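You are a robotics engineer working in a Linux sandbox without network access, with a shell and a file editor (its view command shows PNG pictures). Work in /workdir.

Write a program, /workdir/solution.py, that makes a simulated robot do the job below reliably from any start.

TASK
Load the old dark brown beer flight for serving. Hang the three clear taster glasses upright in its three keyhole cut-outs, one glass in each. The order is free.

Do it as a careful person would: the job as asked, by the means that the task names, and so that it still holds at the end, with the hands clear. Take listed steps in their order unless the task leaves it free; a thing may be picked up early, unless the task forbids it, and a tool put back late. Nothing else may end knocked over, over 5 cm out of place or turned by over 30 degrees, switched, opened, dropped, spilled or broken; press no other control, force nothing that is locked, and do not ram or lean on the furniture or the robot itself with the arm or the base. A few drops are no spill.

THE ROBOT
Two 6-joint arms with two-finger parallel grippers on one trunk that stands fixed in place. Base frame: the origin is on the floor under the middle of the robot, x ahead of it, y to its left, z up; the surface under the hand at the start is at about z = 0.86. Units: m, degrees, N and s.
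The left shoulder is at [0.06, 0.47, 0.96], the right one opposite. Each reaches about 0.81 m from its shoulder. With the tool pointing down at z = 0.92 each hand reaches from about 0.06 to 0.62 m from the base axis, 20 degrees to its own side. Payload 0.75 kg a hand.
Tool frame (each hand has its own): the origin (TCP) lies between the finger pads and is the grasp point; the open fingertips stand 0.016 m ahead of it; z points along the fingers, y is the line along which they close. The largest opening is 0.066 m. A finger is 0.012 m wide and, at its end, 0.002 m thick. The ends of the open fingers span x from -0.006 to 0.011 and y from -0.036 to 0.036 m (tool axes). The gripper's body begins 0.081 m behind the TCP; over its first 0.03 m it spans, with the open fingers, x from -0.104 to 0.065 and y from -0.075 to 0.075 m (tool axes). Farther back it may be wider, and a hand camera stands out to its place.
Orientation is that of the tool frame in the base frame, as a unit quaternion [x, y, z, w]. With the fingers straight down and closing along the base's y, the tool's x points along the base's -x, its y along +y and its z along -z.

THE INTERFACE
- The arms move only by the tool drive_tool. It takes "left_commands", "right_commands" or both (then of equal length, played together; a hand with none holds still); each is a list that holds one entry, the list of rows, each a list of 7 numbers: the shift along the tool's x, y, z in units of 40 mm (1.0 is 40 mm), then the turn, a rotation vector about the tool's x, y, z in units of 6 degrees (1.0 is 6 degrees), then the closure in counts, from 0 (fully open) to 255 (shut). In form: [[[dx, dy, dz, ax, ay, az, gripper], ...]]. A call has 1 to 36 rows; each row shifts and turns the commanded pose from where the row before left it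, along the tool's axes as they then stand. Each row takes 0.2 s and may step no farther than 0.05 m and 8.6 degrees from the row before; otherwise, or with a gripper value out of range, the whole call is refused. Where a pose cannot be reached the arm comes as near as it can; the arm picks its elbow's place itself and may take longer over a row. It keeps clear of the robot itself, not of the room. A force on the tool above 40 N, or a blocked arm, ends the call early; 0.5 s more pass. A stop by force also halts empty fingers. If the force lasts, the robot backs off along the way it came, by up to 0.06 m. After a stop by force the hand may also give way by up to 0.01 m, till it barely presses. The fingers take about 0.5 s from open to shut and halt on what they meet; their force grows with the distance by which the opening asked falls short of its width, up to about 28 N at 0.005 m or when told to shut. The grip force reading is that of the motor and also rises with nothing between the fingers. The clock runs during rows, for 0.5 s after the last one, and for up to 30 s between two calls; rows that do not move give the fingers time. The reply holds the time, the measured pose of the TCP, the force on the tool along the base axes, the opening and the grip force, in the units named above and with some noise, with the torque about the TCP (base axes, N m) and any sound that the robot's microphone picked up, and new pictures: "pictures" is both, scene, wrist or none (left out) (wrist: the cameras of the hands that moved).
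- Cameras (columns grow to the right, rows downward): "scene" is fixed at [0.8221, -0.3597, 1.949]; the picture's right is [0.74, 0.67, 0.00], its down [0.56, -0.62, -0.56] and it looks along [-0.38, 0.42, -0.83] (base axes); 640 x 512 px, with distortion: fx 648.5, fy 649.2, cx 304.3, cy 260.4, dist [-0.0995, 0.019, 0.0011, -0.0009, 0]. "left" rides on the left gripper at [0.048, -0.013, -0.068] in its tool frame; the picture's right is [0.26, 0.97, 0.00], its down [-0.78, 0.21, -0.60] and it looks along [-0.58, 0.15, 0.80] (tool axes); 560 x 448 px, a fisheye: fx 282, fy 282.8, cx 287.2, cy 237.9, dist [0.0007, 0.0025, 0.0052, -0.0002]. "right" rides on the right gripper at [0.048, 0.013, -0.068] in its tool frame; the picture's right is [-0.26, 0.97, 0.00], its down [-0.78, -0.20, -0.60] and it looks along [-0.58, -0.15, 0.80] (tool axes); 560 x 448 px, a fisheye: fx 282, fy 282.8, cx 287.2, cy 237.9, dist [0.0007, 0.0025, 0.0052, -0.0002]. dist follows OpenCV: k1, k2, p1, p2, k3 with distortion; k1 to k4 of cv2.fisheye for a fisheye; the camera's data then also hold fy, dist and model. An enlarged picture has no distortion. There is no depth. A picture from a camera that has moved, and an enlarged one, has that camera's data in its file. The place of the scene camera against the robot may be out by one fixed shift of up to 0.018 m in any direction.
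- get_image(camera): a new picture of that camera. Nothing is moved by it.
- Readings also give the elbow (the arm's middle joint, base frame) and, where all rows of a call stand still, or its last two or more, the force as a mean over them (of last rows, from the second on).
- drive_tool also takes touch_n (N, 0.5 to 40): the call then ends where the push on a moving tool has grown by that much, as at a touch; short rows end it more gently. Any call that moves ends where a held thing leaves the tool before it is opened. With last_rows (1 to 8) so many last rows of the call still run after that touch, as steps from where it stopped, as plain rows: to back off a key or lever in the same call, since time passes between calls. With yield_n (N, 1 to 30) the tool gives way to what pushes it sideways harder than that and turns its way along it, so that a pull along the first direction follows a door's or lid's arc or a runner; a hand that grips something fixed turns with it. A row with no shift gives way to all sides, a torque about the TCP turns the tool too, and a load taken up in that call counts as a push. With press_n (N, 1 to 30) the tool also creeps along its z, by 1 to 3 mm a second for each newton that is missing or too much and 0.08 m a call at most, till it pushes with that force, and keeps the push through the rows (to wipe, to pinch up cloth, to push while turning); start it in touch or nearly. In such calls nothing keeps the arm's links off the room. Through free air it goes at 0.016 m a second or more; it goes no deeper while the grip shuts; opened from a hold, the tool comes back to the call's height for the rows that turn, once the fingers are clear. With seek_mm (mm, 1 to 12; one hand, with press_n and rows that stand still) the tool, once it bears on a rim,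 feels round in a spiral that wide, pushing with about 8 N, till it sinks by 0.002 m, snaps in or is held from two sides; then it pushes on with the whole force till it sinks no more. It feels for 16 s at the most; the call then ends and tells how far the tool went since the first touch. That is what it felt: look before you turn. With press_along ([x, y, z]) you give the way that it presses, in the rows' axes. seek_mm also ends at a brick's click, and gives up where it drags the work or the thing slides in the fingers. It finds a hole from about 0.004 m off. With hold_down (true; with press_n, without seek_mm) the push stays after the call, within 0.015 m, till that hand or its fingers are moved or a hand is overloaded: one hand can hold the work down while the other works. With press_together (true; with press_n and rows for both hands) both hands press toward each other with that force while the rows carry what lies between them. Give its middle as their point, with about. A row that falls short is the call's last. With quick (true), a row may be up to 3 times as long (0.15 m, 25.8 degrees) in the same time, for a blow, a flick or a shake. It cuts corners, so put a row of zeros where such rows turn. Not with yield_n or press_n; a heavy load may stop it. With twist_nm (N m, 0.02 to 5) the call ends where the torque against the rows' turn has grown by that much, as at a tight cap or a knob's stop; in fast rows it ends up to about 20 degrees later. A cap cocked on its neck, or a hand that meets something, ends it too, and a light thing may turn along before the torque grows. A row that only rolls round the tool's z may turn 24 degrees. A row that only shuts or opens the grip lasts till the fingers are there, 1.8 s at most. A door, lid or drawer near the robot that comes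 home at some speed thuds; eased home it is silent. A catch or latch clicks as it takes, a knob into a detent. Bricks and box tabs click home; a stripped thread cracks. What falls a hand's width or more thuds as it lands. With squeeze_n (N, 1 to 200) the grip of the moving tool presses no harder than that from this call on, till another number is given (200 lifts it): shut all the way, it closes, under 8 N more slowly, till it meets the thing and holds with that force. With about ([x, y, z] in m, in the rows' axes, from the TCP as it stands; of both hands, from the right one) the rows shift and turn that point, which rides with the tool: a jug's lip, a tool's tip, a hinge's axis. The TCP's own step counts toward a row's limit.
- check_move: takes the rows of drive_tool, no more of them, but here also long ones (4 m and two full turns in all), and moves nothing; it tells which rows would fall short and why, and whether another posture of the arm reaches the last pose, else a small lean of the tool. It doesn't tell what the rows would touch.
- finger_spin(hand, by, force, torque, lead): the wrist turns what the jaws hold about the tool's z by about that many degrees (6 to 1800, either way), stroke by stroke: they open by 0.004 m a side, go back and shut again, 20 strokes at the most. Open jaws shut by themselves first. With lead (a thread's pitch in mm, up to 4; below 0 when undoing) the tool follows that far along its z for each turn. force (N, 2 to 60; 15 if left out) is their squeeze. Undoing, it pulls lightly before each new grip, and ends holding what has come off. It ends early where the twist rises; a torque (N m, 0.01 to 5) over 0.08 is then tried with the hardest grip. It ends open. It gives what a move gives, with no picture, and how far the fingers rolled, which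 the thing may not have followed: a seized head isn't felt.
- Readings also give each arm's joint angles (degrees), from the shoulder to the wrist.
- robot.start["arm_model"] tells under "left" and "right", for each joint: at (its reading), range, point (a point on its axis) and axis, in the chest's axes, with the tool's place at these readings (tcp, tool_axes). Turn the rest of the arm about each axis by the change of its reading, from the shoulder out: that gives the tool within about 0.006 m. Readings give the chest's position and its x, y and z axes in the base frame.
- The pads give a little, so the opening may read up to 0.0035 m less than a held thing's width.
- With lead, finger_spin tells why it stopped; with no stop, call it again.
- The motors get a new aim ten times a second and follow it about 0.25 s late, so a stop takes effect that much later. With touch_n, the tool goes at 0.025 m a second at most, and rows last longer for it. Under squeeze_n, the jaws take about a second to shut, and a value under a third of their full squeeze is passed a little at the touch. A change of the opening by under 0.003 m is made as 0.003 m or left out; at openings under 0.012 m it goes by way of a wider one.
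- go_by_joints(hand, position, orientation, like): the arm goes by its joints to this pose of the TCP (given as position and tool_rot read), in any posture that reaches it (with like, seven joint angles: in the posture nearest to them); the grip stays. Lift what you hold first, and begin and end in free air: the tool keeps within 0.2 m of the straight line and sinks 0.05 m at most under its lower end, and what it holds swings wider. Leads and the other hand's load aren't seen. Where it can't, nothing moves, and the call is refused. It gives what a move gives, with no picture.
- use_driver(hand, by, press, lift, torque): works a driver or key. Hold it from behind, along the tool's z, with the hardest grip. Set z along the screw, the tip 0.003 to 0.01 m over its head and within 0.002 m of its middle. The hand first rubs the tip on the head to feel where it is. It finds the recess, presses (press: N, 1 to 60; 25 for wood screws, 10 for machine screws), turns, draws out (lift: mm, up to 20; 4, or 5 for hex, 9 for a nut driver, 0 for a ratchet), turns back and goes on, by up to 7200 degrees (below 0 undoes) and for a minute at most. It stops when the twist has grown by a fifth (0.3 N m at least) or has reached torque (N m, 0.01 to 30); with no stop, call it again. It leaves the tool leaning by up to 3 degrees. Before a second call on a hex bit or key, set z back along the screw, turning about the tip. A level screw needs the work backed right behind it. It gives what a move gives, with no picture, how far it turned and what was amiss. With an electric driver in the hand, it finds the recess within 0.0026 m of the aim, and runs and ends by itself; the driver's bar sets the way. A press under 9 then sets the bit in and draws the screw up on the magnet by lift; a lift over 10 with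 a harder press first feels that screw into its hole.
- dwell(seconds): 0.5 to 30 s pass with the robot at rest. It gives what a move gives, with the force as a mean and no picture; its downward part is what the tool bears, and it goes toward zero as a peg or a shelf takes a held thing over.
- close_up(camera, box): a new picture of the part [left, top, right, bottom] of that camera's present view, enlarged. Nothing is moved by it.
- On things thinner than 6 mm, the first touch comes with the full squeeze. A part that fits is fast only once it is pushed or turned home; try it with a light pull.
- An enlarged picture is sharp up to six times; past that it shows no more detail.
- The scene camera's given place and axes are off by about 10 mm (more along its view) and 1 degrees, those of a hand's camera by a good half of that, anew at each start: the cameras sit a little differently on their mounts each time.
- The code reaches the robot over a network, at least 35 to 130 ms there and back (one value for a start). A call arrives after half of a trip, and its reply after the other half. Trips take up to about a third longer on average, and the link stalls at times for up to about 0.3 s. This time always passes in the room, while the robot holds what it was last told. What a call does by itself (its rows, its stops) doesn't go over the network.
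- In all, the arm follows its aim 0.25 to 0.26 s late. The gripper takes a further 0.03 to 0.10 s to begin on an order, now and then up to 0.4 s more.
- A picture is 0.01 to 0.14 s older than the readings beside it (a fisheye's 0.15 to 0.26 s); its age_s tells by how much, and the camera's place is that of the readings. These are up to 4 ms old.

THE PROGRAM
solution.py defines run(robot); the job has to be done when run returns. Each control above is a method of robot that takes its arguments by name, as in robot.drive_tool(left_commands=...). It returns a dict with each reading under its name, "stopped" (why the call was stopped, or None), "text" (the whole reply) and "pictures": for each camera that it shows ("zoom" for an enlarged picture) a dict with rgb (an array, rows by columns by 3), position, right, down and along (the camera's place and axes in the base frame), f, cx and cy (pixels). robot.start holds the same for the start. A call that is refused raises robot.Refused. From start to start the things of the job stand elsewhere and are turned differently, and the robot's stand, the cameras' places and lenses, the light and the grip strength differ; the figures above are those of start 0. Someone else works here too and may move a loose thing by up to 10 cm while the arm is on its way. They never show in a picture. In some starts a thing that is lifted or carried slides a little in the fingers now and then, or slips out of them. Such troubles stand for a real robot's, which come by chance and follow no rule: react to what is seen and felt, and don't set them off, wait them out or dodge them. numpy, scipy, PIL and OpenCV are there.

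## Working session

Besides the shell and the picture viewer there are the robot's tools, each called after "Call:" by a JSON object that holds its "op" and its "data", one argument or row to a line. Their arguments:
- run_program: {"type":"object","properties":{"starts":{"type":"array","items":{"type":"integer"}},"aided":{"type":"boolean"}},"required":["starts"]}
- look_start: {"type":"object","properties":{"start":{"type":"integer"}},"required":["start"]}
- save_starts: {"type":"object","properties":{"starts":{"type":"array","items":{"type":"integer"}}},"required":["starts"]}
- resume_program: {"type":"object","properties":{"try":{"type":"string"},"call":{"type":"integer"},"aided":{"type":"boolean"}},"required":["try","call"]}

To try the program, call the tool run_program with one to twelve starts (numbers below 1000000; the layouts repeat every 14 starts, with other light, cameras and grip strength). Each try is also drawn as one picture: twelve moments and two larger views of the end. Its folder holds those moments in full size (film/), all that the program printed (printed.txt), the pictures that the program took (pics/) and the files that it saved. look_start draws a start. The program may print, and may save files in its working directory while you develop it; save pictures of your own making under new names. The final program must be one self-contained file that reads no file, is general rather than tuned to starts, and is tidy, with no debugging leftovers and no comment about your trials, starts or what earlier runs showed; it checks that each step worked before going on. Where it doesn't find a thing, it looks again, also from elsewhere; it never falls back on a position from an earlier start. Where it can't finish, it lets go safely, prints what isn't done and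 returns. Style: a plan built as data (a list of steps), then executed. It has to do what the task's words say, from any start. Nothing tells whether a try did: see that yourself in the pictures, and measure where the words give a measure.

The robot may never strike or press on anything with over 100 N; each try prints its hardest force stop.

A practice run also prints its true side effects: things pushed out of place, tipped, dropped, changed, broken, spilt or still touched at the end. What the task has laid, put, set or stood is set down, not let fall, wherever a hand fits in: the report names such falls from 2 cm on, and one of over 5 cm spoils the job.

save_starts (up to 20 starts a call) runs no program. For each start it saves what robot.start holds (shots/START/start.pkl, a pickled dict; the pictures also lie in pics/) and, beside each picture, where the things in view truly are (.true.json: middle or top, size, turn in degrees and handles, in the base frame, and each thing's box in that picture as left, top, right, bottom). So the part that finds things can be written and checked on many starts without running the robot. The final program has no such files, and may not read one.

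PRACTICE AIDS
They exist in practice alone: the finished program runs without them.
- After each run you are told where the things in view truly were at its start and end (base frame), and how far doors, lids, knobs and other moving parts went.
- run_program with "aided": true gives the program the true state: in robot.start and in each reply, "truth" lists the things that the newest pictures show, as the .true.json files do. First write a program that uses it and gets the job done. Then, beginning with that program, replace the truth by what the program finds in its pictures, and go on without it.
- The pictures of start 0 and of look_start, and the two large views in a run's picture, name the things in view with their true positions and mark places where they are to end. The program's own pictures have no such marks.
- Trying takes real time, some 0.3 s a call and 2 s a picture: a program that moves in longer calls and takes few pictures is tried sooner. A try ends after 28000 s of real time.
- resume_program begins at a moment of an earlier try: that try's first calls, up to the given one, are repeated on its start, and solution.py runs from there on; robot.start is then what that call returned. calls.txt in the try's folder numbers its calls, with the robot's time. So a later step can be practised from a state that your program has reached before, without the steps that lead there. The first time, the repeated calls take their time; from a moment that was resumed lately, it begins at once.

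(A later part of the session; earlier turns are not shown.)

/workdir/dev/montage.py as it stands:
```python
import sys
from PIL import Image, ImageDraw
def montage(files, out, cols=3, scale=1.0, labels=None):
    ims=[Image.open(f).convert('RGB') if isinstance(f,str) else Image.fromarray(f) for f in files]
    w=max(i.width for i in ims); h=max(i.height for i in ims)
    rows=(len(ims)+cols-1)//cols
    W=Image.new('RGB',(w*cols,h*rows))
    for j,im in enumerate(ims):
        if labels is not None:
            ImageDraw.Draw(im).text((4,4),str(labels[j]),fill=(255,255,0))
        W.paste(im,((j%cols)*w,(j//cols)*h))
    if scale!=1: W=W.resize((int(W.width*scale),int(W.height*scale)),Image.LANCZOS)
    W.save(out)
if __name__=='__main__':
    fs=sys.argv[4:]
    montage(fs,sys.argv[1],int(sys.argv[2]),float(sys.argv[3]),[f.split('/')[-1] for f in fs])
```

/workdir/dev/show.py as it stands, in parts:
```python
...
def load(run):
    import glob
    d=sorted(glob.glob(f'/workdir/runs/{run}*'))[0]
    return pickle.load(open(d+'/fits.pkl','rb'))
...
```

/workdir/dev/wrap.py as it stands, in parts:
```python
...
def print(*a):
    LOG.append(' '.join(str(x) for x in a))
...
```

Call:
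{"op": "run_program", "data": {
  "starts": [3000,3001,3002,3003,3004,3005,3006,3007,3008,3009,3010,3011]
}}

```text
start 3000: the program ran to its end; ended at 488 s after 234 calls; force stops 0; side effects: none; picture: runs/041_start3000/film.png
truly, at the start (base frame, m): taster glass middle [0.482, 0.034, 0.913], turned -177.0 degrees; old beer flight first keyhole top [0.652, 0.14, 0.906], turned -90.0 degrees; taster glass middle [0.424, -0.151, 0.913], turned -141.0 degrees; old beer flight second keyhole top [0.652, 0.05, 0.906], turned -90.0 degrees; taster glass middle [0.673, -0.205, 0.913], turned -58.0 degrees; old beer flight third keyhole top [0.651, -0.04, 0.906], turned -90.0 degrees; small-headed carriage bolt middle [0.625, -0.083, 0.917], turned -90.0 degrees; work light button middle [0.56, 0.368, 1.153], slid to -0.0 (shut 0.0, open 0.002); grimy carriage bolt middle [0.627, 0.185, 0.917], turned -90.0 degrees; old beer flight middle [0.683, 0.05, 0.959], turned -90.0 degrees; top tool drawer middle [0.502, 0.019, 0.713], slid to 0.0 (shut 0.0, open 0.36)
truly, at the end (base frame, m): taster glass middle [0.654, 0.14, 0.96], turned -75.0 degrees; old beer flight first keyhole top [0.655, 0.14, 0.906], turned -90.0 degrees; taster glass middle [0.655, 0.05, 0.963], turned -117.0 degrees; old beer flight second keyhole top [0.655, 0.05, 0.906], turned -90.0 degrees; taster glass middle [0.655, -0.04, 0.963], turned -40.0 degrees; old beer flight third keyhole top [0.655, -0.04, 0.906], turned -90.0 degrees
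truly, parts that move: work light button slides from 0 (shut) to 2 (open) mm: -0 at the start, -0 to -0 on the way, -0 at the end; top tool drawer slides from 0 (shut) to 360 (open) mm: 0 at the start, 0 to 0 on the way, 0 at the end; first toolbox latch turns from 0 (shut) to 80 (open) degrees: -0 at the start, -0 to -0 on the way, -0 at the end; second toolbox latch turns from 0 (shut) to 80 (open) degrees: -0 at the start, -0 to -0 on the way, -0 at the end; toolbox handle turns from 0 (shut) to 90 (open) degrees: -0 at the start, -0 to -0 on the way, -0 at the end; toolbox lid turns from 0 (shut) to 100 (open) degrees: -0 at the start, -0 to -0 on the way, -0 at the end
Done: a glass hangs in each of the three keyholes.

start 3001: the program ran to its end; ended at 524 s after 253 calls; force stops 2, the hardest at 46 N; side effects: none; picture: runs/041_start3001/film.png
truly, at the start (base frame, m): taster glass middle [0.508, 0.336, 0.913], turned -26.0 degrees; taster glass middle [0.415, 0.034, 0.913], turned 57.0 degrees; taster glass middle [0.416, -0.205, 0.913], turned 69.0 degrees; old beer flight third keyhole top [0.601, 0.01, 0.906], turned -90.0 degrees; work light button middle [0.51, 0.418, 1.153], slid to -0.0 (shut 0.0, open 0.002); computer power button middle [0.823, 0.56, 1.035], slid to -0.0 (shut 0.0, open 0.002); small-headed carriage bolt middle [0.575, -0.033, 0.917], turned -90.0 degrees; grimy carriage bolt middle [0.577, 0.235, 0.917], turned -90.0 degrees; grimy carriage bolt middle [0.693, 0.233, 0.917], turned -90.0 degrees; old beer flight middle [0.633, 0.1, 0.959], turned -90.0 degrees; first toolbox latch middle [0.806, 0.162, 0.958], turned to -0.0 degrees (shut 0.0, open 80.0)
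truly, at the end (base frame, m): taster glass middle [0.601, 0.19, 0.963], turned -7.0 degrees; old beer flight first keyhole top [0.603, 0.19, 0.906], turned -90.0 degrees; taster glass middle [0.602, 0.1, 0.961], turned 83.0 degrees; old beer flight second keyhole top [0.603, 0.1, 0.906], turned -90.0 degrees; taster glass middle [0.603, 0.01, 0.962], turned 19.0 degrees; old beer flight third keyhole top [0.602, 0.01, 0.906], turned -90.0 degrees
truly, parts that move: work light button slides from 0 (shut) to 2 (open) mm: -0 at the start, -0 to -0 on the way, -0 at the end; computer power button slides from 0 (shut) to 2 (open) mm: -0 at the start, -0 to -0 on the way, -0 at the end; first toolbox latch turns from 0 (shut) to 80 (open) degrees: -0 at the start, -0 to -0 on the way, -0 at the end; top supply drawer slides from 0 (shut) to 360 (open) mm: 0 at the start, 0 to 0 on the way, 0 at the end; top tool drawer slides from 0 (shut) to 360 (open) mm: 0 at the start, 0 to 0 on the way, 0 at the end; middle tool drawer slides from 0 (shut) to 360 (open) mm: 0 at the start, 0 to 0 on the way, 0 at the end; second toolbox latch turns from 0 (shut) to 80 (open) degrees: -0 at the start, -0 to -0 on the way, -0 at the end; toolbox handle turns from 0 (shut) to 90 (open) degrees: -0 at the start, -0 to -0 on the way, -0 at the end
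Looking again, because drive_tool was refused: row 1 steps farther than a row can; nothing moved.
Looking again, because drive_tool was refused: row 1 steps farther than a row can; nothing moved.
Looking again, because the glass is not where it was.
Done: a glass hangs in each of the three keyholes.

start 3002: the program ran to its end; ended at 594 s after 291 calls; force stops 0; side effects: none; picture: runs/041_start3002/film.png
truly, at the start (base frame, m): taster glass middle [0.353, 0.251, 0.913], turned 91.0 degrees; old beer flight first keyhole top [0.602, 0.14, 0.906], turned -90.0 degrees; taster glass middle [0.405, -0.016, 0.913], turned 45.0 degrees; old beer flight second keyhole top [0.602, 0.05, 0.906], turned -90.0 degrees; taster glass middle [0.425, -0.202, 0.913], turned -117.0 degrees; old beer flight third keyhole top [0.601, -0.04, 0.906], turned -90.0 degrees; grimy carriage bolt middle [0.577, 0.185, 0.917], turned -90.0 degrees; small-headed carriage bolt middle [0.575, -0.083, 0.917], turned -90.0 degrees; old beer flight middle [0.633, 0.05, 0.959], turned -90.0 degrees; grimy carriage bolt middle [0.693, 0.183, 0.917], turned -90.0 degrees; top tool drawer middle [0.452, 0.019, 0.713], slid to 0.0 (shut 0.0, open 0.36)
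truly, at the end (base frame, m): taster glass middle [0.601, 0.139, 0.963], turned 62.0 degrees; old beer flight first keyhole top [0.602, 0.139, 0.906], turned -90.0 degrees; taster glass middle [0.601, 0.049, 0.961], turned 73.0 degrees; old beer flight second keyhole top [0.601, 0.049, 0.906], turned -90.0 degrees; taster glass middle [0.6, -0.041, 0.962], turned -110.0 degrees; old beer flight third keyhole top [0.6, -0.041, 0.906], turned -90.0 degrees
truly, parts that move: top tool drawer slides from 0 (shut) to 360 (open) mm: 0 at the start, 0 to 0 on the way, 0 at the end; top supply drawer slides from 0 (shut) to 360 (open) mm: 0 at the start, 0 to 0 on the way, 0 at the end; second toolbox latch turns from 0 (shut) to 80 (open) degrees: -0 at the start, -0 to -0 on the way, -0 at the end; first toolbox latch turns from 0 (shut) to 80 (open) degrees: -0 at the start, -0 to -0 on the way, -0 at the end; toolbox handle turns from 0 (shut) to 90 (open) degrees: -0 at the start, -0 to -0 on the way, -0 at the end; toolbox lid turns from 0 (shut) to 100 (open) degrees: -0 at the start, -0 to -0 on the way, -0 at the end; work light button slides from 0 (shut) to 2 (open) mm: -0 at the start, -0 to -0 on the way, -0 at the end
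Looking again, because the glass is not where it was.
Looking again, because the glass has slid in the fingers.
Done: a glass hangs in each of the three keyholes.

start 3003: the program ran to its end; ended at 495 s after 236 calls; force stops 0; side effects: none; picture: runs/041_start3003/film.png
truly, at the start (base frame, m): taster glass middle [0.44, 0.32, 0.913], turned 103.0 degrees; old beer flight first keyhole top [0.602, 0.19, 0.906], turned -90.0 degrees; taster glass middle [0.405, -0.122, 0.913], turned -68.0 degrees; old beer flight second keyhole top [0.602, 0.1, 0.906], turned -90.0 degrees; taster glass middle [0.526, -0.172, 0.913], turned -44.0 degrees; old beer flight third keyhole top [0.601, 0.01, 0.906], turned -90.0 degrees; grimy carriage bolt middle [0.577, 0.235, 0.917], turned -90.0 degrees; small-headed carriage bolt middle [0.575, -0.033, 0.917], turned -90.0 degrees; old beer flight middle [0.633, 0.1, 0.959], turned -90.0 degrees; top tool drawer middle [0.452, 0.069, 0.713], slid to 0.0 (shut 0.0, open 0.36); grimy carriage bolt middle [0.693, 0.233, 0.917], turned -90.0 degrees
truly, at the end (base frame, m): taster glass middle [0.602, 0.191, 0.963], turned 119.0 degrees; old beer flight first keyhole top [0.603, 0.191, 0.906], turned -90.0 degrees; taster glass middle [0.602, 0.101, 0.963], turned -42.0 degrees; old beer flight second keyhole top [0.602, 0.101, 0.906], turned -90.0 degrees; taster glass middle [0.601, 0.011, 0.963], turned -34.0 degrees; old beer flight third keyhole top [0.602, 0.011, 0.906], turned -90.0 degrees
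truly, parts that move: top tool drawer slides from 0 (shut) to 360 (open) mm: 0 at the start, 0 to 0 on the way, 0 at the end; top supply drawer slides from 0 (shut) to 360 (open) mm: 0 at the start, 0 to 0 on the way, 0 at the end; work light button slides from 0 (shut) to 2 (open) mm: -0 at the start, -0 to -0 on the way, -0 at the end; second toolbox latch turns from 0 (shut) to 80 (open) degrees: -0 at the start, -0 to -0 on the way, -0 at the end; first toolbox latch turns from 0 (shut) to 80 (open) degrees: -0 at the start, -0 to -0 on the way, -0 at the end; toolbox handle turns from 0 (shut) to 90 (open) degrees: -0 at the start, -0 to -0 on the way, -0 at the end; toolbox lid turns from 0 (shut) to 100 (open) degrees: -0 at the start, -0 to -0 on the way, -0 at the end
Looking again, because the glass is not where it was.
Done: a glass hangs in each of the three keyholes.

start 3004: the program ran to its end; ended at 546 s after 262 calls; force stops 0; side effects: none; picture: runs/041_start3004/film.png
truly, at the start (base frame, m): taster glass middle [0.364, 0.184, 0.913], turned -37.0 degrees; old beer flight first keyhole top [0.602, 0.19, 0.906], turned -90.0 degrees; taster glass middle [0.338, 0.076, 0.913], turned 121.0 degrees; old beer flight second keyhole top [0.602, 0.1, 0.906], turned -90.0 degrees; taster glass middle [0.382, -0.083, 0.913], turned 75.0 degrees; old beer flight third keyhole top [0.601, 0.01, 0.906], turned -90.0 degrees; grimy carriage bolt middle [0.577, 0.235, 0.917], turned -90.0 degrees; small-headed carriage bolt middle [0.575, -0.033, 0.917], turned -90.0 degrees; old beer flight middle [0.633, 0.1, 0.959], turned -90.0 degrees; top tool drawer middle [0.452, 0.069, 0.713], slid to 0.0 (shut 0.0, open 0.36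); grimy carriage bolt middle [0.693, 0.233, 0.917], turned -90.0 degrees; grimy carriage bolt middle [0.691, -0.025, 0.917], turned -90.0 degrees
truly, at the end (base frame, m): taster glass middle [0.6, 0.195, 0.962], turned 108.0 degrees; old beer flight first keyhole top [0.601, 0.195, 0.906], turned -91.0 degrees; taster glass middle [0.598, 0.104, 0.962], turned -34.0 degrees; old beer flight second keyhole top [0.599, 0.104, 0.906], turned -91.0 degrees; taster glass middle [0.596, 0.014, 0.963], turned 137.0 degrees; old beer flight third keyhole top [0.596, 0.014, 0.906], turned -91.0 degrees
truly, parts that move: top tool drawer slides from 0 (shut) to 360 (open) mm: 0 at the start, 0 to 0 on the way, 0 at the end; top supply drawer slides from 0 (shut) to 360 (open) mm: 0 at the start, 0 to 0 on the way, 0 at the end; work light button slides from 0 (shut) to 2 (open) mm: -0 at the start, -0 to -0 on the way, -0 at the end; second toolbox latch turns from 0 (shut) to 80 (open) degrees: -0 at the start, -0 to -0 on the way, -0 at the end; first toolbox latch turns from 0 (shut) to 80 (open) degrees: -0 at the start, -0 to -0 on the way, -0 at the end; toolbox handle turns from 0 (shut) to 90 (open) degrees: -0 at the start, -0 to -0 on the way, -0 at the end; toolbox lid turns from 0 (shut) to 100 (open) degrees: -0 at the start, -0 to -0 on the way, -0 at the end
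Looking again, because the glass is not where it was.
Done: a glass hangs in each of the three keyholes.

start 3005: the program ran to its end; ended at 447 s after 218 calls; force stops 0; side effects: none; picture: runs/041_start3005/film.png
truly, at the start (base frame, m): taster glass middle [0.421, 0.355, 0.913], turned -115.0 degrees; old beer flight first keyhole top [0.602, 0.24, 0.906], turned -90.0 degrees; taster glass middle [0.393, 0.137, 0.913], turned -82.0 degrees; old beer flight second keyhole top [0.602, 0.15, 0.906], turned -90.0 degrees; taster glass middle [0.484, -0.03, 0.913], turned 0.0 degrees; old beer flight third keyhole top [0.601, 0.06, 0.906], turned -90.0 degrees; grimy carriage bolt middle [0.577, 0.285, 0.917], turned -90.0 degrees; old beer flight middle [0.633, 0.15, 0.959], turned -90.0 degrees; small-headed carriage bolt middle [0.575, 0.017, 0.917], turned -90.0 degrees; grimy carriage bolt middle [0.693, 0.283, 0.917], turned -90.0 degrees; top tool drawer middle [0.452, 0.119, 0.713], slid to 0.0 (shut 0.0, open 0.36); grimy carriage bolt middle [0.691, 0.025, 0.917], turned -90.0 degrees
truly, at the end (base frame, m): taster glass middle [0.601, 0.241, 0.96], turned 27.0 degrees; old beer flight first keyhole top [0.602, 0.241, 0.906], turned -90.0 degrees; taster glass middle [0.601, 0.151, 0.963], turned -60.0 degrees; old beer flight second keyhole top [0.601, 0.151, 0.906], turned -90.0 degrees; taster glass middle [0.6, 0.061, 0.96], turned -129.0 degrees; old beer flight third keyhole top [0.6, 0.061, 0.906], turned -90.0 degrees
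truly, parts that move: top tool drawer slides from 0 (shut) to 360 (open) mm: 0 at the start, 0 to 0 on the way, 0 at the end; top supply drawer slides from 0 (shut) to 360 (open) mm: 0 at the start, 0 to 0 on the way, 0 at the end; work light button slides from 0 (shut) to 2 (open) mm: -0 at the start, -0 to -0 on the way, -0 at the end; first toolbox latch turns from 0 (shut) to 80 (open) degrees: -0 at the start, -0 to -0 on the way, -0 at the end; second toolbox latch turns from 0 (shut) to 80 (open) degrees: -0 at the start, -0 to -0 on the way, -0 at the end; toolbox handle turns from 0 (shut) to 90 (open) degrees: -0 at the start, -0 to -0 on the way, -0 at the end; toolbox lid turns from 0 (shut) to 100 (open) degrees: -0 at the start, -0 to -0 on the way, -0 at the end; middle tool drawer slides from 0 (shut) to 360 (open) mm: 0 at the start, 0 to 0 on the way, 0 at the end
Done: a glass hangs in each of the three keyholes.

start 3006: the program ran to its end; ended at 504 s after 247 calls; force stops 0; side effects: none; picture: runs/041_start3006/film.png
truly, at the start (base frame, m): taster glass middle [0.353, 0.19, 0.913], turned 137.0 degrees; old beer flight first keyhole top [0.552, 0.19, 0.906], turned -90.0 degrees; taster glass middle [0.42, -0.011, 0.913], turned -17.0 degrees; old beer flight second keyhole top [0.552, 0.1, 0.906], turned -90.0 degrees; taster glass middle [0.491, -0.174, 0.913], turned -162.0 degrees; old beer flight third keyhole top [0.551, 0.01, 0.906], turned -90.0 degrees; small-headed carriage bolt middle [0.525, -0.033, 0.917], turned -90.0 degrees; grimy carriage bolt middle [0.527, 0.234, 0.917], turned -90.0 degrees; work light button middle [0.46, 0.418, 1.153], slid to -0.0 (shut 0.0, open 0.002); old beer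 flight middle [0.583, 0.1, 0.959], turned -90.0 degrees; top tool drawer middle [0.402, 0.069, 0.713], slid to 0.0 (shut 0.0, open 0.36); grimy carriage bolt middle [0.641, -0.025, 0.917], turned -90.0 degrees; grimy carriage bolt middle [0.643, 0.233, 0.917], turned -90.0 degrees
truly, at the end (base frame, m): taster glass middle [0.551, 0.19, 0.963], turned 13.0 degrees; old beer flight first keyhole top [0.552, 0.19, 0.906], turned -90.0 degrees; taster glass middle [0.552, 0.099, 0.96], turned 156.0 degrees; old beer flight second keyhole top [0.552, 0.099, 0.906], turned -90.0 degrees; taster glass middle [0.552, 0.01, 0.962], turned -134.0 degrees; old beer flight third keyhole top [0.552, 0.01, 0.906], turned -90.0 degrees
truly, parts that move: work light button slides from 0 (shut) to 2 (open) mm: -0 at the start, -0 to -0 on the way, -0 at the end; top tool drawer slides from 0 (shut) to 360 (open) mm: 0 at the start, 0 to 0 on the way, 0 at the end; top supply drawer slides from 0 (shut) to 360 (open) mm: 0 at the start, 0 to 0 on the way, 0 at the end; first toolbox latch turns from 0 (shut) to 80 (open) degrees: -0 at the start, -0 to -0 on the way, -0 at the end; second toolbox latch turns from 0 (shut) to 80 (open) degrees: -0 at the start, -0 to -0 on the way, -0 at the end; toolbox handle turns from 0 (shut) to 90 (open) degrees: -0 at the start, -0 to -0 on the way, -0 at the end; toolbox lid turns from 0 (shut) to 100 (open) degrees: -0 at the start, -0 to -0 on the way, -0 at the end; middle tool drawer slides from 0 (shut) to 360 (open) mm: 0 at the start, 0 to 0 on the way, 0 at the end
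Done: a glass hangs in each of the three keyholes.

start 3007: the program ran to its end; ended at 574 s after 269 calls; force stops 0; side effects: none; picture: runs/041_start3007/film.png
truly, at the start (base frame, m): taster glass middle [0.536, 0.385, 0.913], turned 97.0 degrees; old beer flight first keyhole top [0.602, 0.24, 0.906], turned -90.0 degrees; taster glass middle [0.354, 0.069, 0.913], turned 129.0 degrees; taster glass middle [0.588, -0.054, 0.913], turned -102.0 degrees; small-headed carriage bolt middle [0.575, 0.017, 0.917], turned -90.0 degrees; work light button middle [0.51, 0.468, 1.153], slid to -0.0 (shut 0.0, open 0.002); old beer flight middle [0.633, 0.15, 0.959], turned -90.0 degrees
truly, at the end (base frame, m): taster glass middle [0.602, 0.24, 0.959], turned -50.0 degrees; old beer flight first keyhole top [0.603, 0.24, 0.906], turned -89.0 degrees; taster glass middle [0.603, 0.149, 0.961], turned 152.0 degrees; old beer flight second keyhole top [0.603, 0.149, 0.906], turned -89.0 degrees; taster glass middle [0.603, 0.059, 0.961], turned 81.0 degrees; old beer flight third keyhole top [0.603, 0.06, 0.906], turned -89.0 degrees
truly, parts that move: work light button slides from 0 (shut) to 2 (open) mm: -0 at the start, -0 to -0 on the way, -0 at the end; top supply drawer slides from 0 (shut) to 360 (open) mm: 0 at the start, 0 to 0 on the way, 0 at the end; top tool drawer slides from 0 (shut) to 360 (open) mm: 0 at the start, 0 to 0 on the way, 0 at the end; first toolbox latch turns from 0 (shut) to 80 (open) degrees: -0 at the start, -0 to -0 on the way, -0 at the end; second toolbox latch turns from 0 (shut) to 80 (open) degrees: -0 at the start, -0 to -0 on the way, -0 at the end; toolbox handle turns from 0 (shut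) to 90 (open) degrees: -0 at the start, -0 to -0 on the way, -0 at the end; toolbox lid turns from 0 (shut) to 100 (open) degrees: -0 at the start, -0 to -0 on the way, -0 at the end; middle tool drawer slides from 0 (shut) to 360 (open) mm: 0 at the start, 0 to 0 on the way, 0 at the end
Looking again, because the glass is not where it was.
Done: a glass hangs in each of the three keyholes.

start 3008: the program ran to its end; ended at 476 s after 231 calls; force stops 0; side effects: none; picture: runs/041_start3008/film.png
truly, at the start (base frame, m): taster glass middle [0.441, 0.289, 0.913], turned -132.0 degrees; old beer flight first keyhole top [0.552, 0.14, 0.906], turned -90.0 degrees; taster glass middle [0.305, 0.064, 0.913], turned -28.0 degrees; old beer flight second keyhole top [0.552, 0.05, 0.906], turned -90.0 degrees; taster glass middle [0.344, -0.17, 0.913], turned -167.0 degrees; old beer flight third keyhole top [0.551, -0.04, 0.906], turned -90.0 degrees; grimy carriage bolt middle [0.527, 0.185, 0.917], turned -90.0 degrees; small-headed carriage bolt middle [0.525, -0.083, 0.917], turned -90.0 degrees; old beer flight middle [0.583, 0.05, 0.959], turned -90.0 degrees; grimy carriage bolt middle [0.643, 0.183, 0.917], turned -90.0 degrees; grimy carriage bolt middle [0.641, -0.075, 0.917], turned -90.0 degrees; top tool drawer middle [0.402, 0.019, 0.713], slid to 0.0 (shut 0.0, open 0.36)
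truly, at the end (base frame, m): taster glass middle [0.552, 0.14, 0.96], turned 2.0 degrees; old beer flight first keyhole top [0.552, 0.14, 0.906], turned -90.0 degrees; taster glass middle [0.551, 0.05, 0.963], turned -139.0 degrees; old beer flight second keyhole top [0.551, 0.05, 0.906], turned -90.0 degrees; taster glass middle [0.549, -0.04, 0.964], turned 176.0 degrees; old beer flight third keyhole top [0.551, -0.04, 0.906], turned -90.0 degrees
truly, parts that move: top tool drawer slides from 0 (shut) to 360 (open) mm: 0 at the start, 0 to 0 on the way, 0 at the end; top supply drawer slides from 0 (shut) to 360 (open) mm: 0 at the start, 0 to 0 on the way, 0 at the end; first toolbox latch turns from 0 (shut) to 80 (open) degrees: -0 at the start, -0 to -0 on the way, -0 at the end; work light button slides from 0 (shut) to 2 (open) mm: -0 at the start, -0 to -0 on the way, -0 at the end; second toolbox latch turns from 0 (shut) to 80 (open) degrees: -0 at the start, -0 to -0 on the way, -0 at the end; toolbox handle turns from 0 (shut) to 90 (open) degrees: -0 at the start, -0 to -0 on the way, -0 at the end; toolbox lid turns from 0 (shut) to 100 (open) degrees: -0 at the start, -0 to -0 on the way, -0 at the end
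Looking again, because the glass is not where it was.
Done: a glass hangs in each of the three keyholes.

start 3009: the program ran to its end; ended at 490 s after 228 calls; force stops 0; side effects: none; picture: runs/041_start3009/film.png
truly, at the start (base frame, m): taster glass middle [0.325, 0.212, 0.913], turned 118.0 degrees; old beer flight first keyhole top [0.602, 0.19, 0.906], turned -90.0 degrees; taster glass middle [0.333, -0.087, 0.913], turned 167.0 degrees; old beer flight second keyhole top [0.602, 0.1, 0.906], turned -90.0 degrees; taster glass middle [0.505, -0.168, 0.913], turned 109.0 degrees; old beer flight third keyhole top [0.601, 0.01, 0.906], turned -90.0 degrees; grimy carriage bolt middle [0.577, 0.234, 0.917], turned -90.0 degrees; small-headed carriage bolt middle [0.575, -0.033, 0.917], turned -90.0 degrees; old beer flight middle [0.633, 0.1, 0.959], turned -90.0 degrees; top tool drawer middle [0.452, 0.069, 0.713], slid to 0.0 (shut 0.0, open 0.36); grimy carriage bolt middle [0.693, 0.233, 0.917], turned -90.0 degrees; grimy carriage bolt middle [0.691, -0.025, 0.917], turned -90.0 degrees
truly, at the end (base frame, m): taster glass middle [0.603, 0.189, 0.962], turned -161.0 degrees; old beer flight first keyhole top [0.603, 0.189, 0.906], turned -90.0 degrees; taster glass middle [0.602, 0.098, 0.963], turned 137.0 degrees; old beer flight second keyhole top [0.603, 0.098, 0.906], turned -90.0 degrees; taster glass middle [0.602, 0.009, 0.962], turned 121.0 degrees; old beer flight third keyhole top [0.602, 0.009, 0.906], turned -90.0 degrees
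truly, parts that move: top tool drawer slides from 0 (shut) to 360 (open) mm: 0 at the start, 0 to 0 on the way, 0 at the end; top supply drawer slides from 0 (shut) to 360 (open) mm: 0 at the start, 0 to 0 on the way, 0 at the end; work light button slides from 0 (shut) to 2 (open) mm: -0 at the start, -0 to -0 on the way, -0 at the end; first toolbox latch turns from 0 (shut) to 80 (open) degrees: -0 at the start, -0 to -0 on the way, -0 at the end; second toolbox latch turns from 0 (shut) to 80 (open) degrees: -0 at the start, -0 to -0 on the way, -0 at the end; toolbox handle turns from 0 (shut) to 90 (open) degrees: -0 at the start, -0 to -0 on the way, -0 at the end; toolbox lid turns from 0 (shut) to 100 (open) degrees: -0 at the start, -0 to -0 on the way, -0 at the end
Looking again, because the glass is not where it was.
Done: a glass hangs in each of the three keyholes.

start 3010: the program ran to its end; ended at 424 s after 196 calls; force stops 0; side effects: none; picture: runs/041_start3010/film.png
truly, at the start (base frame, m): taster glass middle [0.443, 0.336, 0.913], turned 38.0 degrees; old beer flight first keyhole top [0.602, 0.19, 0.906], turned -90.0 degrees; taster glass middle [0.394, 0.067, 0.913], turned 132.0 degrees; old beer flight second keyhole top [0.602, 0.1, 0.906], turned -90.0 degrees; taster glass middle [0.457, -0.13, 0.913], turned -159.0 degrees; old beer flight third keyhole top [0.601, 0.01, 0.906], turned -90.0 degrees; small-headed carriage bolt middle [0.575, -0.033, 0.917], turned -90.0 degrees; grimy carriage bolt middle [0.577, 0.235, 0.917], turned -90.0 degrees; old beer flight middle [0.633, 0.1, 0.959], turned -90.0 degrees; top tool drawer middle [0.452, 0.069, 0.713], slid to 0.0 (shut 0.0, open 0.36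)
truly, at the end (base frame, m): taster glass middle [0.601, 0.19, 0.961], turned -133.0 degrees; old beer flight first keyhole top [0.602, 0.19, 0.906], turned -90.0 degrees; taster glass middle [0.601, 0.1, 0.96], turned 28.0 degrees; old beer flight second keyhole top [0.601, 0.1, 0.906], turned -90.0 degrees; taster glass middle [0.6, 0.01, 0.962], turned 149.0 degrees; old beer flight third keyhole top [0.601, 0.01, 0.906], turned -90.0 degrees
truly, parts that move: top tool drawer slides from 0 (shut) to 360 (open) mm: 0 at the start, 0 to 0 on the way, 0 at the end; top supply drawer slides from 0 (shut) to 360 (open) mm: 0 at the start, 0 to 0 on the way, 0 at the end; first toolbox latch turns from 0 (shut) to 80 (open) degrees: -0 at the start, -0 to -0 on the way, -0 at the end; middle tool drawer slides from 0 (shut) to 360 (open) mm: 0 at the start, 0 to 0 on the way, 0 at the end; second toolbox latch turns from 0 (shut) to 80 (open) degrees: -0 at the start, -0 to -0 on the way, -0 at the end; toolbox handle turns from 0 (shut) to 90 (open) degrees: -0 at the start, -0 to -0 on the way, -0 at the end; toolbox lid turns from 0 (shut) to 100 (open) degrees: -0 at the start, -0 to -0 on the way, -0 at the end; work light button slides from 0 (shut) to 2 (open) mm: -0 at the start, -0 to -0 on the way, -0 at the end
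Done: a glass hangs in each of the three keyholes.

start 3011: the program ran to its end; ended at 455 s after 214 calls; force stops 0; side effects: none; picture: runs/041_start3011/film.png
truly, at the start (base frame, m): taster glass middle [0.35, 0.194, 0.913], turned -177.0 degrees; old beer flight first keyhole top [0.552, 0.24, 0.906], turned -90.0 degrees; taster glass middle [0.414, -0.008, 0.913], turned 177.0 degrees; old beer flight second keyhole top [0.552, 0.15, 0.906], turned -90.0 degrees; taster glass middle [0.406, -0.144, 0.913], turned -101.0 degrees; old beer flight third keyhole top [0.551, 0.06, 0.906], turned -90.0 degrees; small-headed carriage bolt middle [0.525, 0.017, 0.917], turned -90.0 degrees; grimy carriage bolt middle [0.527, 0.284, 0.917], turned -90.0 degrees; old beer flight middle [0.583, 0.15, 0.959], turned -90.0 degrees; grimy carriage bolt middle [0.643, 0.283, 0.917], turned -90.0 degrees; grimy carriage bolt middle [0.641, 0.025, 0.917], turned -90.0 degrees; oak flight board middle [0.58, -0.35, 0.975], turned -90.0 degrees
truly, at the end (base frame, m): taster glass middle [0.55, 0.24, 0.963], turned -66.0 degrees; old beer flight first keyhole top [0.552, 0.24, 0.906], turned -90.0 degrees; taster glass middle [0.552, 0.149, 0.963], turned -168.0 degrees; old beer flight second keyhole top [0.552, 0.149, 0.906], turned -90.0 degrees; taster glass middle [0.551, 0.06, 0.963], turned -171.0 degrees; old beer flight third keyhole top [0.551, 0.06, 0.906], turned -90.0 degrees
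truly, parts that move: top tool drawer slides from 0 (shut) to 360 (open) mm: 0 at the start, 0 to 0 on the way, 0 at the end; work light button slides from 0 (shut) to 2 (open) mm: -0 at the start, -0 to -0 on the way, -0 at the end; first toolbox latch turns from 0 (shut) to 80 (open) degrees: -0 at the start, -0 to -0 on the way, -0 at the end; second toolbox latch turns from 0 (shut) to 80 (open) degrees: -0 at the start, -0 to -0 on the way, -0 at the end; toolbox handle turns from 0 (shut) to 90 (open) degrees: -0 at the start, -0 to -0 on the way, -0 at the end
Done: a glass hangs in each of the three keyholes.
```

```bash
cd /workdir; ls runs/041_start3001 runs/041_start3001/pics | head -30; head -30 runs/041_start3001/calls.txt | cut -c1-330
```

```text
runs/041_start3001:
calls.txt
film
film.png
pics
printed.txt
solution.py

runs/041_start3001/pics:
000_left.json
000_left.png
000_right.json
000_right.png
000_scene.json
000_scene.png
011_scene.json
011_scene.png
015_left.json
015_left.png
016_left.json
016_left.png
023_right.json
023_right.png
024_right.json
024_right.png
028_scene.json
028_scene.png
029_zoom.json
029_zoom.png
031_zoom.json
1 1.0 s go_by_joints
2 2.3 s go_by_joints
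3 4.2 s go_by_joints
4 10.2 s drive_tool
5 12.3 s go_by_joints
6 18.5 s drive_tool
7 18.6 s get_image
8 28.9 s drive_tool
9 30.7 s drive_tool
10 30.8 s get_image
11 31.0 s get_image
12 39.5 s drive_tool
13 41.5 s drive_tool
14 49.3 s drive_tool
15 51.0 s drive_tool
16 51.1 s get_image
17 51.4 s get_image
18 59.9 s drive_tool
19 62.1 s drive_tool
20 62.2 s get_image
21 72.7 s close_up
22 73.5 s close_up
23 74.2 s close_up
24 83.0 s drive_tool
25 83.1 s get_image
26 85.7 s drive_tool
27 85.8 s get_image
28 88.9 s drive_tool
29 89.0 s get_image
30 92.3 s drive_tool
```

View /workdir/runs/041_start3001/film.png

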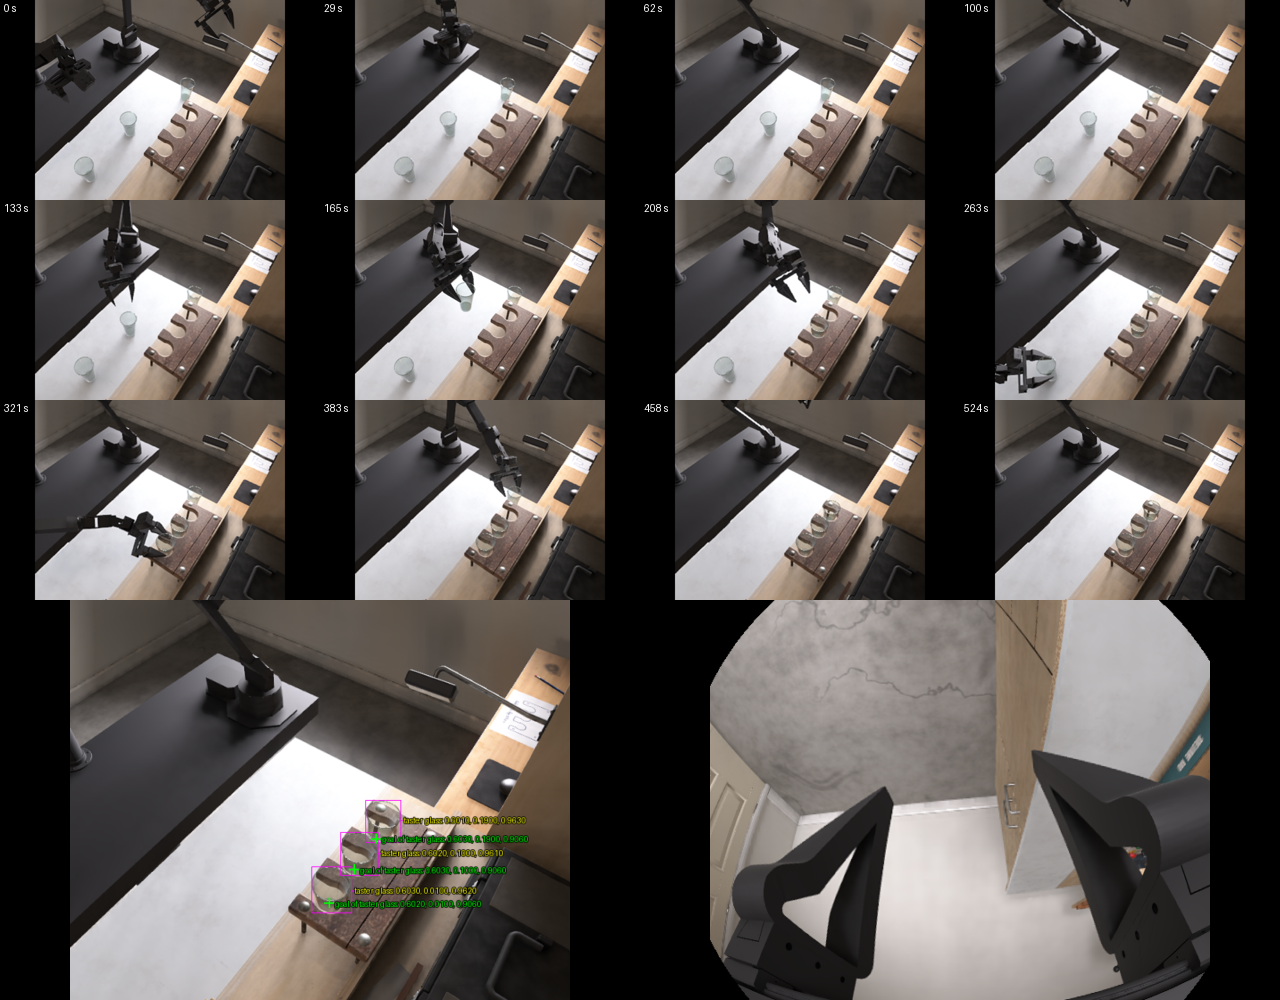

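Call:
{"op": "save_starts", "data": {
  "starts": [3001]
}}

```text
shots/3001: start.pkl, pics/000_scene.true.json, pics/000_right.true.json, pics/000_left.true.json
```

```bash
cd /workdir; python dev/montage.py /tmp/m.png 2 1.2 runs/041_start3001/pics/000_scene.png runs/041_start3001/pics/000_left.png; python - <<'E'
import pickle,glob,json,numpy as np,os
np.set_printoptions(precision=3,suppress=True,linewidth=200)
from scipy.spatial.transform import Rotation as Rot
S={}
for d in glob.glob('shots/*/start.pkl'):
    s=pickle.load(open(d,'rb')); S[int(d.split('/')[1])]={k:v for k,v in s.items() if k!='pictures'}
pickle.dump(S,open('/tmp/starts.pkl','wb'))
print(len(S)); s=S.get(3001)
if s: print({k:s[k] for k in s if k.startswith('left')})
for side in ('left','right'):
    P=np.array([s[side+'_position'] for s in S.values()]); Z=np.array([Rot.from_quat(s[side+'_tool_rot']).as_matrix()[:,2] for s in S.values()])
    print(side,P.min(0),np.median(P,0),P.max(0),Z.min(0),Z.max(0))
for k in sorted(S)[:28]: print(k,np.array(S[k]['left_position']),np.array(S[k]['right_position']))
E
```

```text
155
{'left_position': [0.5739, 0.4484, 1.2014], 'left_tool_rot': [0.357, 0.821, 0.156, 0.417], 'left_ft_force': [4.4, 1.3, 3.0], 'left_ft_torque': [-0.15, -0.29, -0.06], 'left_width': 0.0659, 'left_finger_force': 0.2, 'left_joint angles': [2.1, 0.4, 0.0, 77.6, 1.0, 49.2, -45.2], 'left_elbow': [0.1219, 0.468, 1.2601]}
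left [0.204 0.094 1.076] [0.301 0.187 1.092] [0.574 0.776 1.201] [-0.03  -0.042 -1.   ] [ 0.796  0.01  -0.603]
right [ 0.262 -0.47   1.089] [ 0.279 -0.081  1.091] [ 0.315 -0.014  1.158] [-0.008 -0.014 -1.   ] [ 0.008  0.016 -1.   ]
0 [0.342 0.241 1.091] [ 0.278 -0.082  1.09 ]
1 [0.314 0.163 1.092] [ 0.275 -0.093  1.113]
2 [0.315 0.162 1.091] [ 0.282 -0.07   1.091]
3 [0.299 0.748 1.076] [ 0.273 -0.096  1.091]
4 [0.275 0.094 1.091] [ 0.263 -0.122  1.119]
5 [0.288 0.755 1.078] [ 0.274 -0.095  1.091]
6 [0.261 0.126 1.091] [ 0.271 -0.105  1.122]
7 [0.26  0.129 1.091] [ 0.27  -0.104  1.091]
8 [0.292 0.2   1.115] [ 0.281 -0.07   1.091]
9 [0.371 0.289 1.092] [ 0.292 -0.014  1.089]
10 [0.314 0.166 1.112] [ 0.277 -0.087  1.09 ]
11 [0.256 0.775 1.077] [ 0.283 -0.064  1.118]
12 [0.31  0.172 1.092] [ 0.285 -0.052  1.111]
13 [0.267 0.113 1.092] [ 0.267 -0.112  1.091]
14 [0.309 0.173 1.091] [ 0.277 -0.084  1.09 ]
15 [0.335 0.25  1.092] [ 0.284 -0.059  1.09 ]
16 [0.305 0.179 1.091] [ 0.267 -0.115  1.092]
17 [0.308 0.175 1.123] [ 0.283 -0.065  1.091]
18 [0.274 0.096 1.112] [ 0.315 -0.163  1.092]
19 [0.348 0.232 1.092] [ 0.279 -0.081  1.09 ]
20 [0.264 0.121 1.112] [ 0.263 -0.122  1.091]
21 [0.301 0.744 1.079] [ 0.277 -0.084  1.091]
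22 [0.31  0.173 1.091] [ 0.286 -0.047  1.09 ]
23 [0.395 0.331 1.092] [ 0.289 -0.026  1.09 ]
24 [0.313 0.167 1.091] [ 0.285 -0.057  1.09 ]
25 [0.312 0.28  1.167] [ 0.289 -0.032  1.09 ]
26 [0.302 0.185 1.126] [ 0.28  -0.076  1.09 ]
27 [0.261 0.128 1.13 ] [ 0.268 -0.111  1.113]
```

View /tmp/m.png

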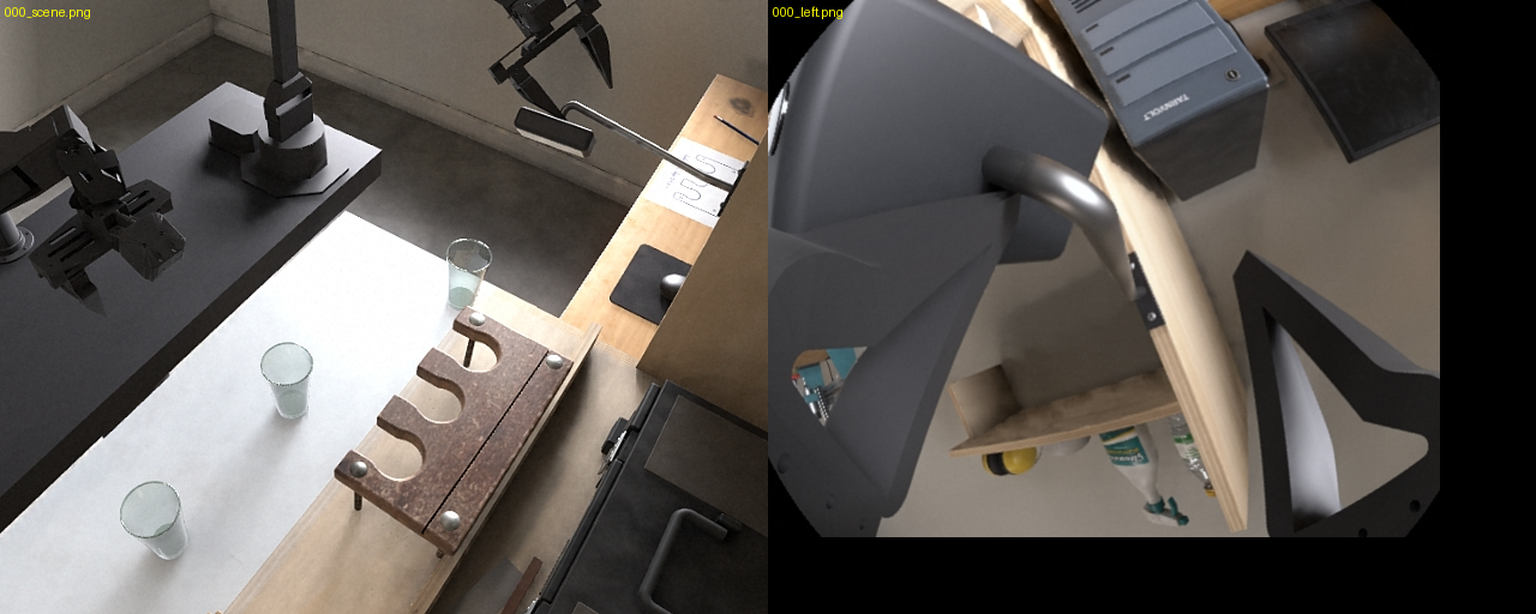

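```bash
cd /workdir; python - <<'E'
import pickle,numpy as np
np.set_printoptions(precision=3,suppress=True,linewidth=200)
from scipy.spatial.transform import Rotation as Rot
S=pickle.load(open('/tmp/starts.pkl','rb'))
for k in sorted(S):
    for side in ('left','right'):
        s=S[k]; p=np.array(s[side+'_position']); z=Rot.from_quat(s[side+'_tool_rot']).as_matrix()[:,2]
        if p[0]>0.37 or p[2]>1.14 or z[2]>-0.99 or (0.3<abs(p[1])<0.7): print(k,k%14,side,p,z,s[side+'_joint angles'])
E
grep -o '"name": "work light[^}]*}' shots/3001/pics/000_scene.true.json | head -3 | cut -c1-400; python - <<'E'
import json
for t in json.load(open('/workdir/shots/3001/pics/000_scene.true.json')) if isinstance(json.load(open('/workdir/shots/3001/pics/000_scene.true.json')),list) else json.load(open('/workdir/shots/3001/pics/000_scene.true.json'))['things']:
    if 'light' in t['name'] and 'flight' not in t['name']: print(t)
E
```

```text
9 9 left [0.371 0.289 1.092] [-0.008  0.004 -1.   ] [30.2, 0.7, 0.0, 83.0, -0.1, 96.8, 30.1]
23 9 left [0.395 0.331 1.092] [-0.006  0.004 -1.   ] [22.6, 1.2, 0.0, 82.4, 0.0, 96.9, 22.5]
25 11 left [0.312 0.28  1.167] [-0.008  0.006 -1.   ] [37.1, -4.4, 0.0, 74.2, 0.0, 110.9, 37.0]
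33 5 left [0.284 0.211 1.141] [-0.006  0.008 -1.   ] [49.0, -0.9, 0.0, 75.4, 0.0, 106.0, 48.9]
37 9 left [0.378 0.359 1.093] [-0.006  0.004 -1.   ] [19.2, -3.7, 0.0, 88.2, 0.0, 96.0, 19.1]
39 11 left [0.395 0.346 1.091] [-0.01   0.004 -1.   ] [20.3, 0.3, 0.0, 83.7, 0.1, 96.7, 20.3]
51 9 left [0.277 0.222 1.15 ] [-0.006  0.008 -1.   ] [48.9, -2.9, 0.0, 76.0, 0.0, 107.4, 48.8]
53 11 left [0.275 0.224 1.152] [-0.008  0.008 -1.   ] [48.9, -3.3, 0.0, 76.1, 0.0, 107.8, 48.8]
107 9 right [ 0.301 -0.47   1.158] [-0.006  0.002 -1.   ] [-0.1, -19.2, 0.0, 90.7, 0.1, 108.8, 0.0]
109 11 left [0.377 0.304 1.091] [-0.008  0.004 -1.   ] [27.5, 0.4, 0.0, 83.5, 0.1, 96.7, 27.5]
117 5 left [0.228 0.68  1.117] [-0.02  -0.022 -1.   ] [-51.3, -15.2, 0.0, 95.4, -0.1, 101.5, -51.2]
151 11 left [0.204 0.696 1.121] [-0.014 -0.022 -1.   ] [-57.4, -15.2, 0.0, 94.7, -0.1, 102.1, -57.3]
165 11 left [0.205 0.696 1.116] [-0.014 -0.022 -1.   ] [-57.4, -15.4, 0.0, 95.7, 0.0, 101.2, -57.3]
177 9 right [ 0.301 -0.47   1.158] [-0.006  0.    -1.   ] [0.0, -19.2, 0.0, 90.7, 0.0, 108.9, 0.0]
179 11 left [0.204 0.696 1.125] [-0.014 -0.024 -1.   ] [-57.3, -15.1, 0.0, 93.5, 0.0, 103.1, -57.3]
193 11 left [0.325 0.305 1.133] [-0.008  0.004 -1.   ] [31.9, -7.0, 0.0, 83.9, 0.1, 103.7, 31.8]
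197 1 left [0.28  0.217 1.141] [-0.008  0.008 -1.   ] [48.9, -2.2, 0.0, 76.9, 0.1, 105.8, 48.8]
3001 5 left [0.574 0.448 1.201] [ 0.796 -0.042 -0.603] [2.1, 0.4, 0.0, 77.6, 1.0, 49.2, -45.2]
"name": "work light button", "centre": [0.51, 0.418, 1.153], "handles": [[0.508, 0.418, 1.153]], "moves": "slides", "axis": [1.0, 0.08, 0.0], "now": -0.0, "shut_open": [0.0, 0.002]}
{'name': 'work light button', 'centre': [0.51, 0.418, 1.153], 'handles': [[0.508, 0.418, 1.153]], 'moves': 'slides', 'axis': [1.0, 0.08, 0.0], 'now': -0.0, 'shut_open': [0.0, 0.002]}
```

Call:
{"op": "save_starts", "data": {
  "starts": [4205,4219,4233,4247,4261,4275,4289,4303,4317,4331,4345,4359,4373,4387,4401,4415,4429,4443,4457,4471]
}}

```text
shots/4205: start.pkl, pics/000_scene.true.json, pics/000_right.true.json, pics/000_left.true.json
shots/4219: start.pkl, pics/000_scene.true.json, pics/000_right.true.json, pics/000_left.true.json
shots/4233: start.pkl, pics/000_scene.true.json, pics/000_right.true.json, pics/000_left.true.json
shots/4247: start.pkl, pics/000_scene.true.json, pics/000_right.true.json, pics/000_left.true.json
shots/4261: start.pkl, pics/000_scene.true.json, pics/000_right.true.json, pics/000_left.true.json
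shots/4275: start.pkl, pics/000_scene.true.json, pics/000_right.true.json, pics/000_left.true.json
shots/4289: start.pkl, pics/000_scene.true.json, pics/000_right.true.json, pics/000_left.true.json
shots/4303: start.pkl, pics/000_scene.true.json, pics/000_right.true.json, pics/000_left.true.json
shots/4317: start.pkl, pics/000_scene.true.json, pics/000_right.true.json, pics/000_left.true.json
shots/4331: start.pkl, pics/000_scene.true.json, pics/000_right.true.json, pics/000_left.true.json
shots/4345: start.pkl, pics/000_scene.true.json, pics/000_right.true.json, pics/000_left.true.json
shots/4359: start.pkl, pics/000_scene.true.json, pics/000_right.true.json, pics/000_left.true.json
shots/4373: start.pkl, pics/000_scene.true.json, pics/000_right.true.json, pics/000_left.true.json
shots/4387: start.pkl, pics/000_scene.true.json, pics/000_right.true.json, pics/000_left.true.json
shots/4401: start.pkl, pics/000_scene.true.json, pics/000_right.true.json, pics/000_left.true.json
shots/4415: start.pkl, pics/000_scene.true.json, pics/000_right.true.json, pics/000_left.true.json
shots/4429: start.pkl, pics/000_scene.true.json, pics/000_right.true.json, pics/000_left.true.json
shots/4443: start.pkl, pics/000_scene.true.json, pics/000_right.true.json, pics/000_left.true.json
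shots/4457: start.pkl, pics/000_scene.true.json, pics/000_right.true.json, pics/000_left.true.json
shots/4471: start.pkl, pics/000_scene.true.json, pics/000_right.true.json, pics/000_left.true.json
```

Call:
{"op": "save_starts", "data": {
  "starts": [4211,4225,4239,4253,4267,4281,4295,4309,4323,4337,4203,4217,4231,4245,4259,4273,4287,4301,4315,4329]
}}

```text
shots/4211: start.pkl, pics/000_scene.true.json, pics/000_right.true.json, pics/000_left.true.json
shots/4225: start.pkl, pics/000_scene.true.json, pics/000_right.true.json, pics/000_left.true.json
shots/4239: start.pkl, pics/000_scene.true.json, pics/000_right.true.json, pics/000_left.true.json
shots/4253: start.pkl, pics/000_scene.true.json, pics/000_right.true.json, pics/000_left.true.json
shots/4267: start.pkl, pics/000_scene.true.json, pics/000_right.true.json, pics/000_left.true.json
shots/4281: start.pkl, pics/000_scene.true.json, pics/000_right.true.json, pics/000_left.true.json
shots/4295: start.pkl, pics/000_scene.true.json, pics/000_right.true.json, pics/000_left.true.json
shots/4309: start.pkl, pics/000_scene.true.json, pics/000_right.true.json, pics/000_left.true.json
shots/4323: start.pkl, pics/000_scene.true.json, pics/000_right.true.json, pics/000_left.true.json
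shots/4337: start.pkl, pics/000_scene.true.json, pics/000_right.true.json, pics/000_left.true.json
shots/4203: start.pkl, pics/000_scene.true.json, pics/000_right.true.json, pics/000_left.true.json
shots/4217: start.pkl, pics/000_scene.true.json, pics/000_right.true.json, pics/000_left.true.json
shots/4231: start.pkl, pics/000_scene.true.json, pics/000_right.true.json, pics/000_left.true.json
shots/4245: start.pkl, pics/000_scene.true.json, pics/000_right.true.json, pics/000_left.true.json
shots/4259: start.pkl, pics/000_scene.true.json, pics/000_right.true.json, pics/000_left.true.json
shots/4273: start.pkl, pics/000_scene.true.json, pics/000_right.true.json, pics/000_left.true.json
shots/4287: start.pkl, pics/000_scene.true.json, pics/000_right.true.json, pics/000_left.true.json
shots/4301: start.pkl, pics/000_scene.true.json, pics/000_right.true.json, pics/000_left.true.json
shots/4315: start.pkl, pics/000_scene.true.json, pics/000_right.true.json, pics/000_left.true.json
shots/4329: start.pkl, pics/000_scene.true.json, pics/000_right.true.json, pics/000_left.true.json
```

```bash
cd /workdir; python - <<'E'
import pickle,glob,numpy as np
np.set_printoptions(precision=3,suppress=True,linewidth=200)
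from scipy.spatial.transform import Rotation as Rot
n=0
for d in sorted(glob.glob('shots/4???/start.pkl')):
    s=pickle.load(open(d,'rb')); k=int(d.split('/')[1]); n+=1
    for side in ('left','right'):
        p=np.array(s[side+'_position']); z=Rot.from_quat(s[side+'_tool_rot']).as_matrix()[:,2]
        if p[0]>0.37 or p[2]>1.16 or z[2]>-0.99 or (0.32<abs(p[1])<0.66): print(k,k%14,side,p,z,s[side+'_joint angles'])
print(n)
E
```

```text
4295 11 left [0.386 0.307 1.091] [-0.01   0.004 -1.   ] [26.6, 1.7, 0.0, 81.9, 0.1, 97.0, 26.5]
4309 11 left [0.349 0.326 1.141] [-0.008  0.004 -1.   ] [26.4, -4.7, 0.0, 79.9, 0.1, 105.4, 26.3]
4323 11 left [0.405 0.348 1.091] [-0.01   0.004 -1.   ] [19.4, 2.1, 0.0, 81.5, 0.1, 97.1, 19.3]
40
```

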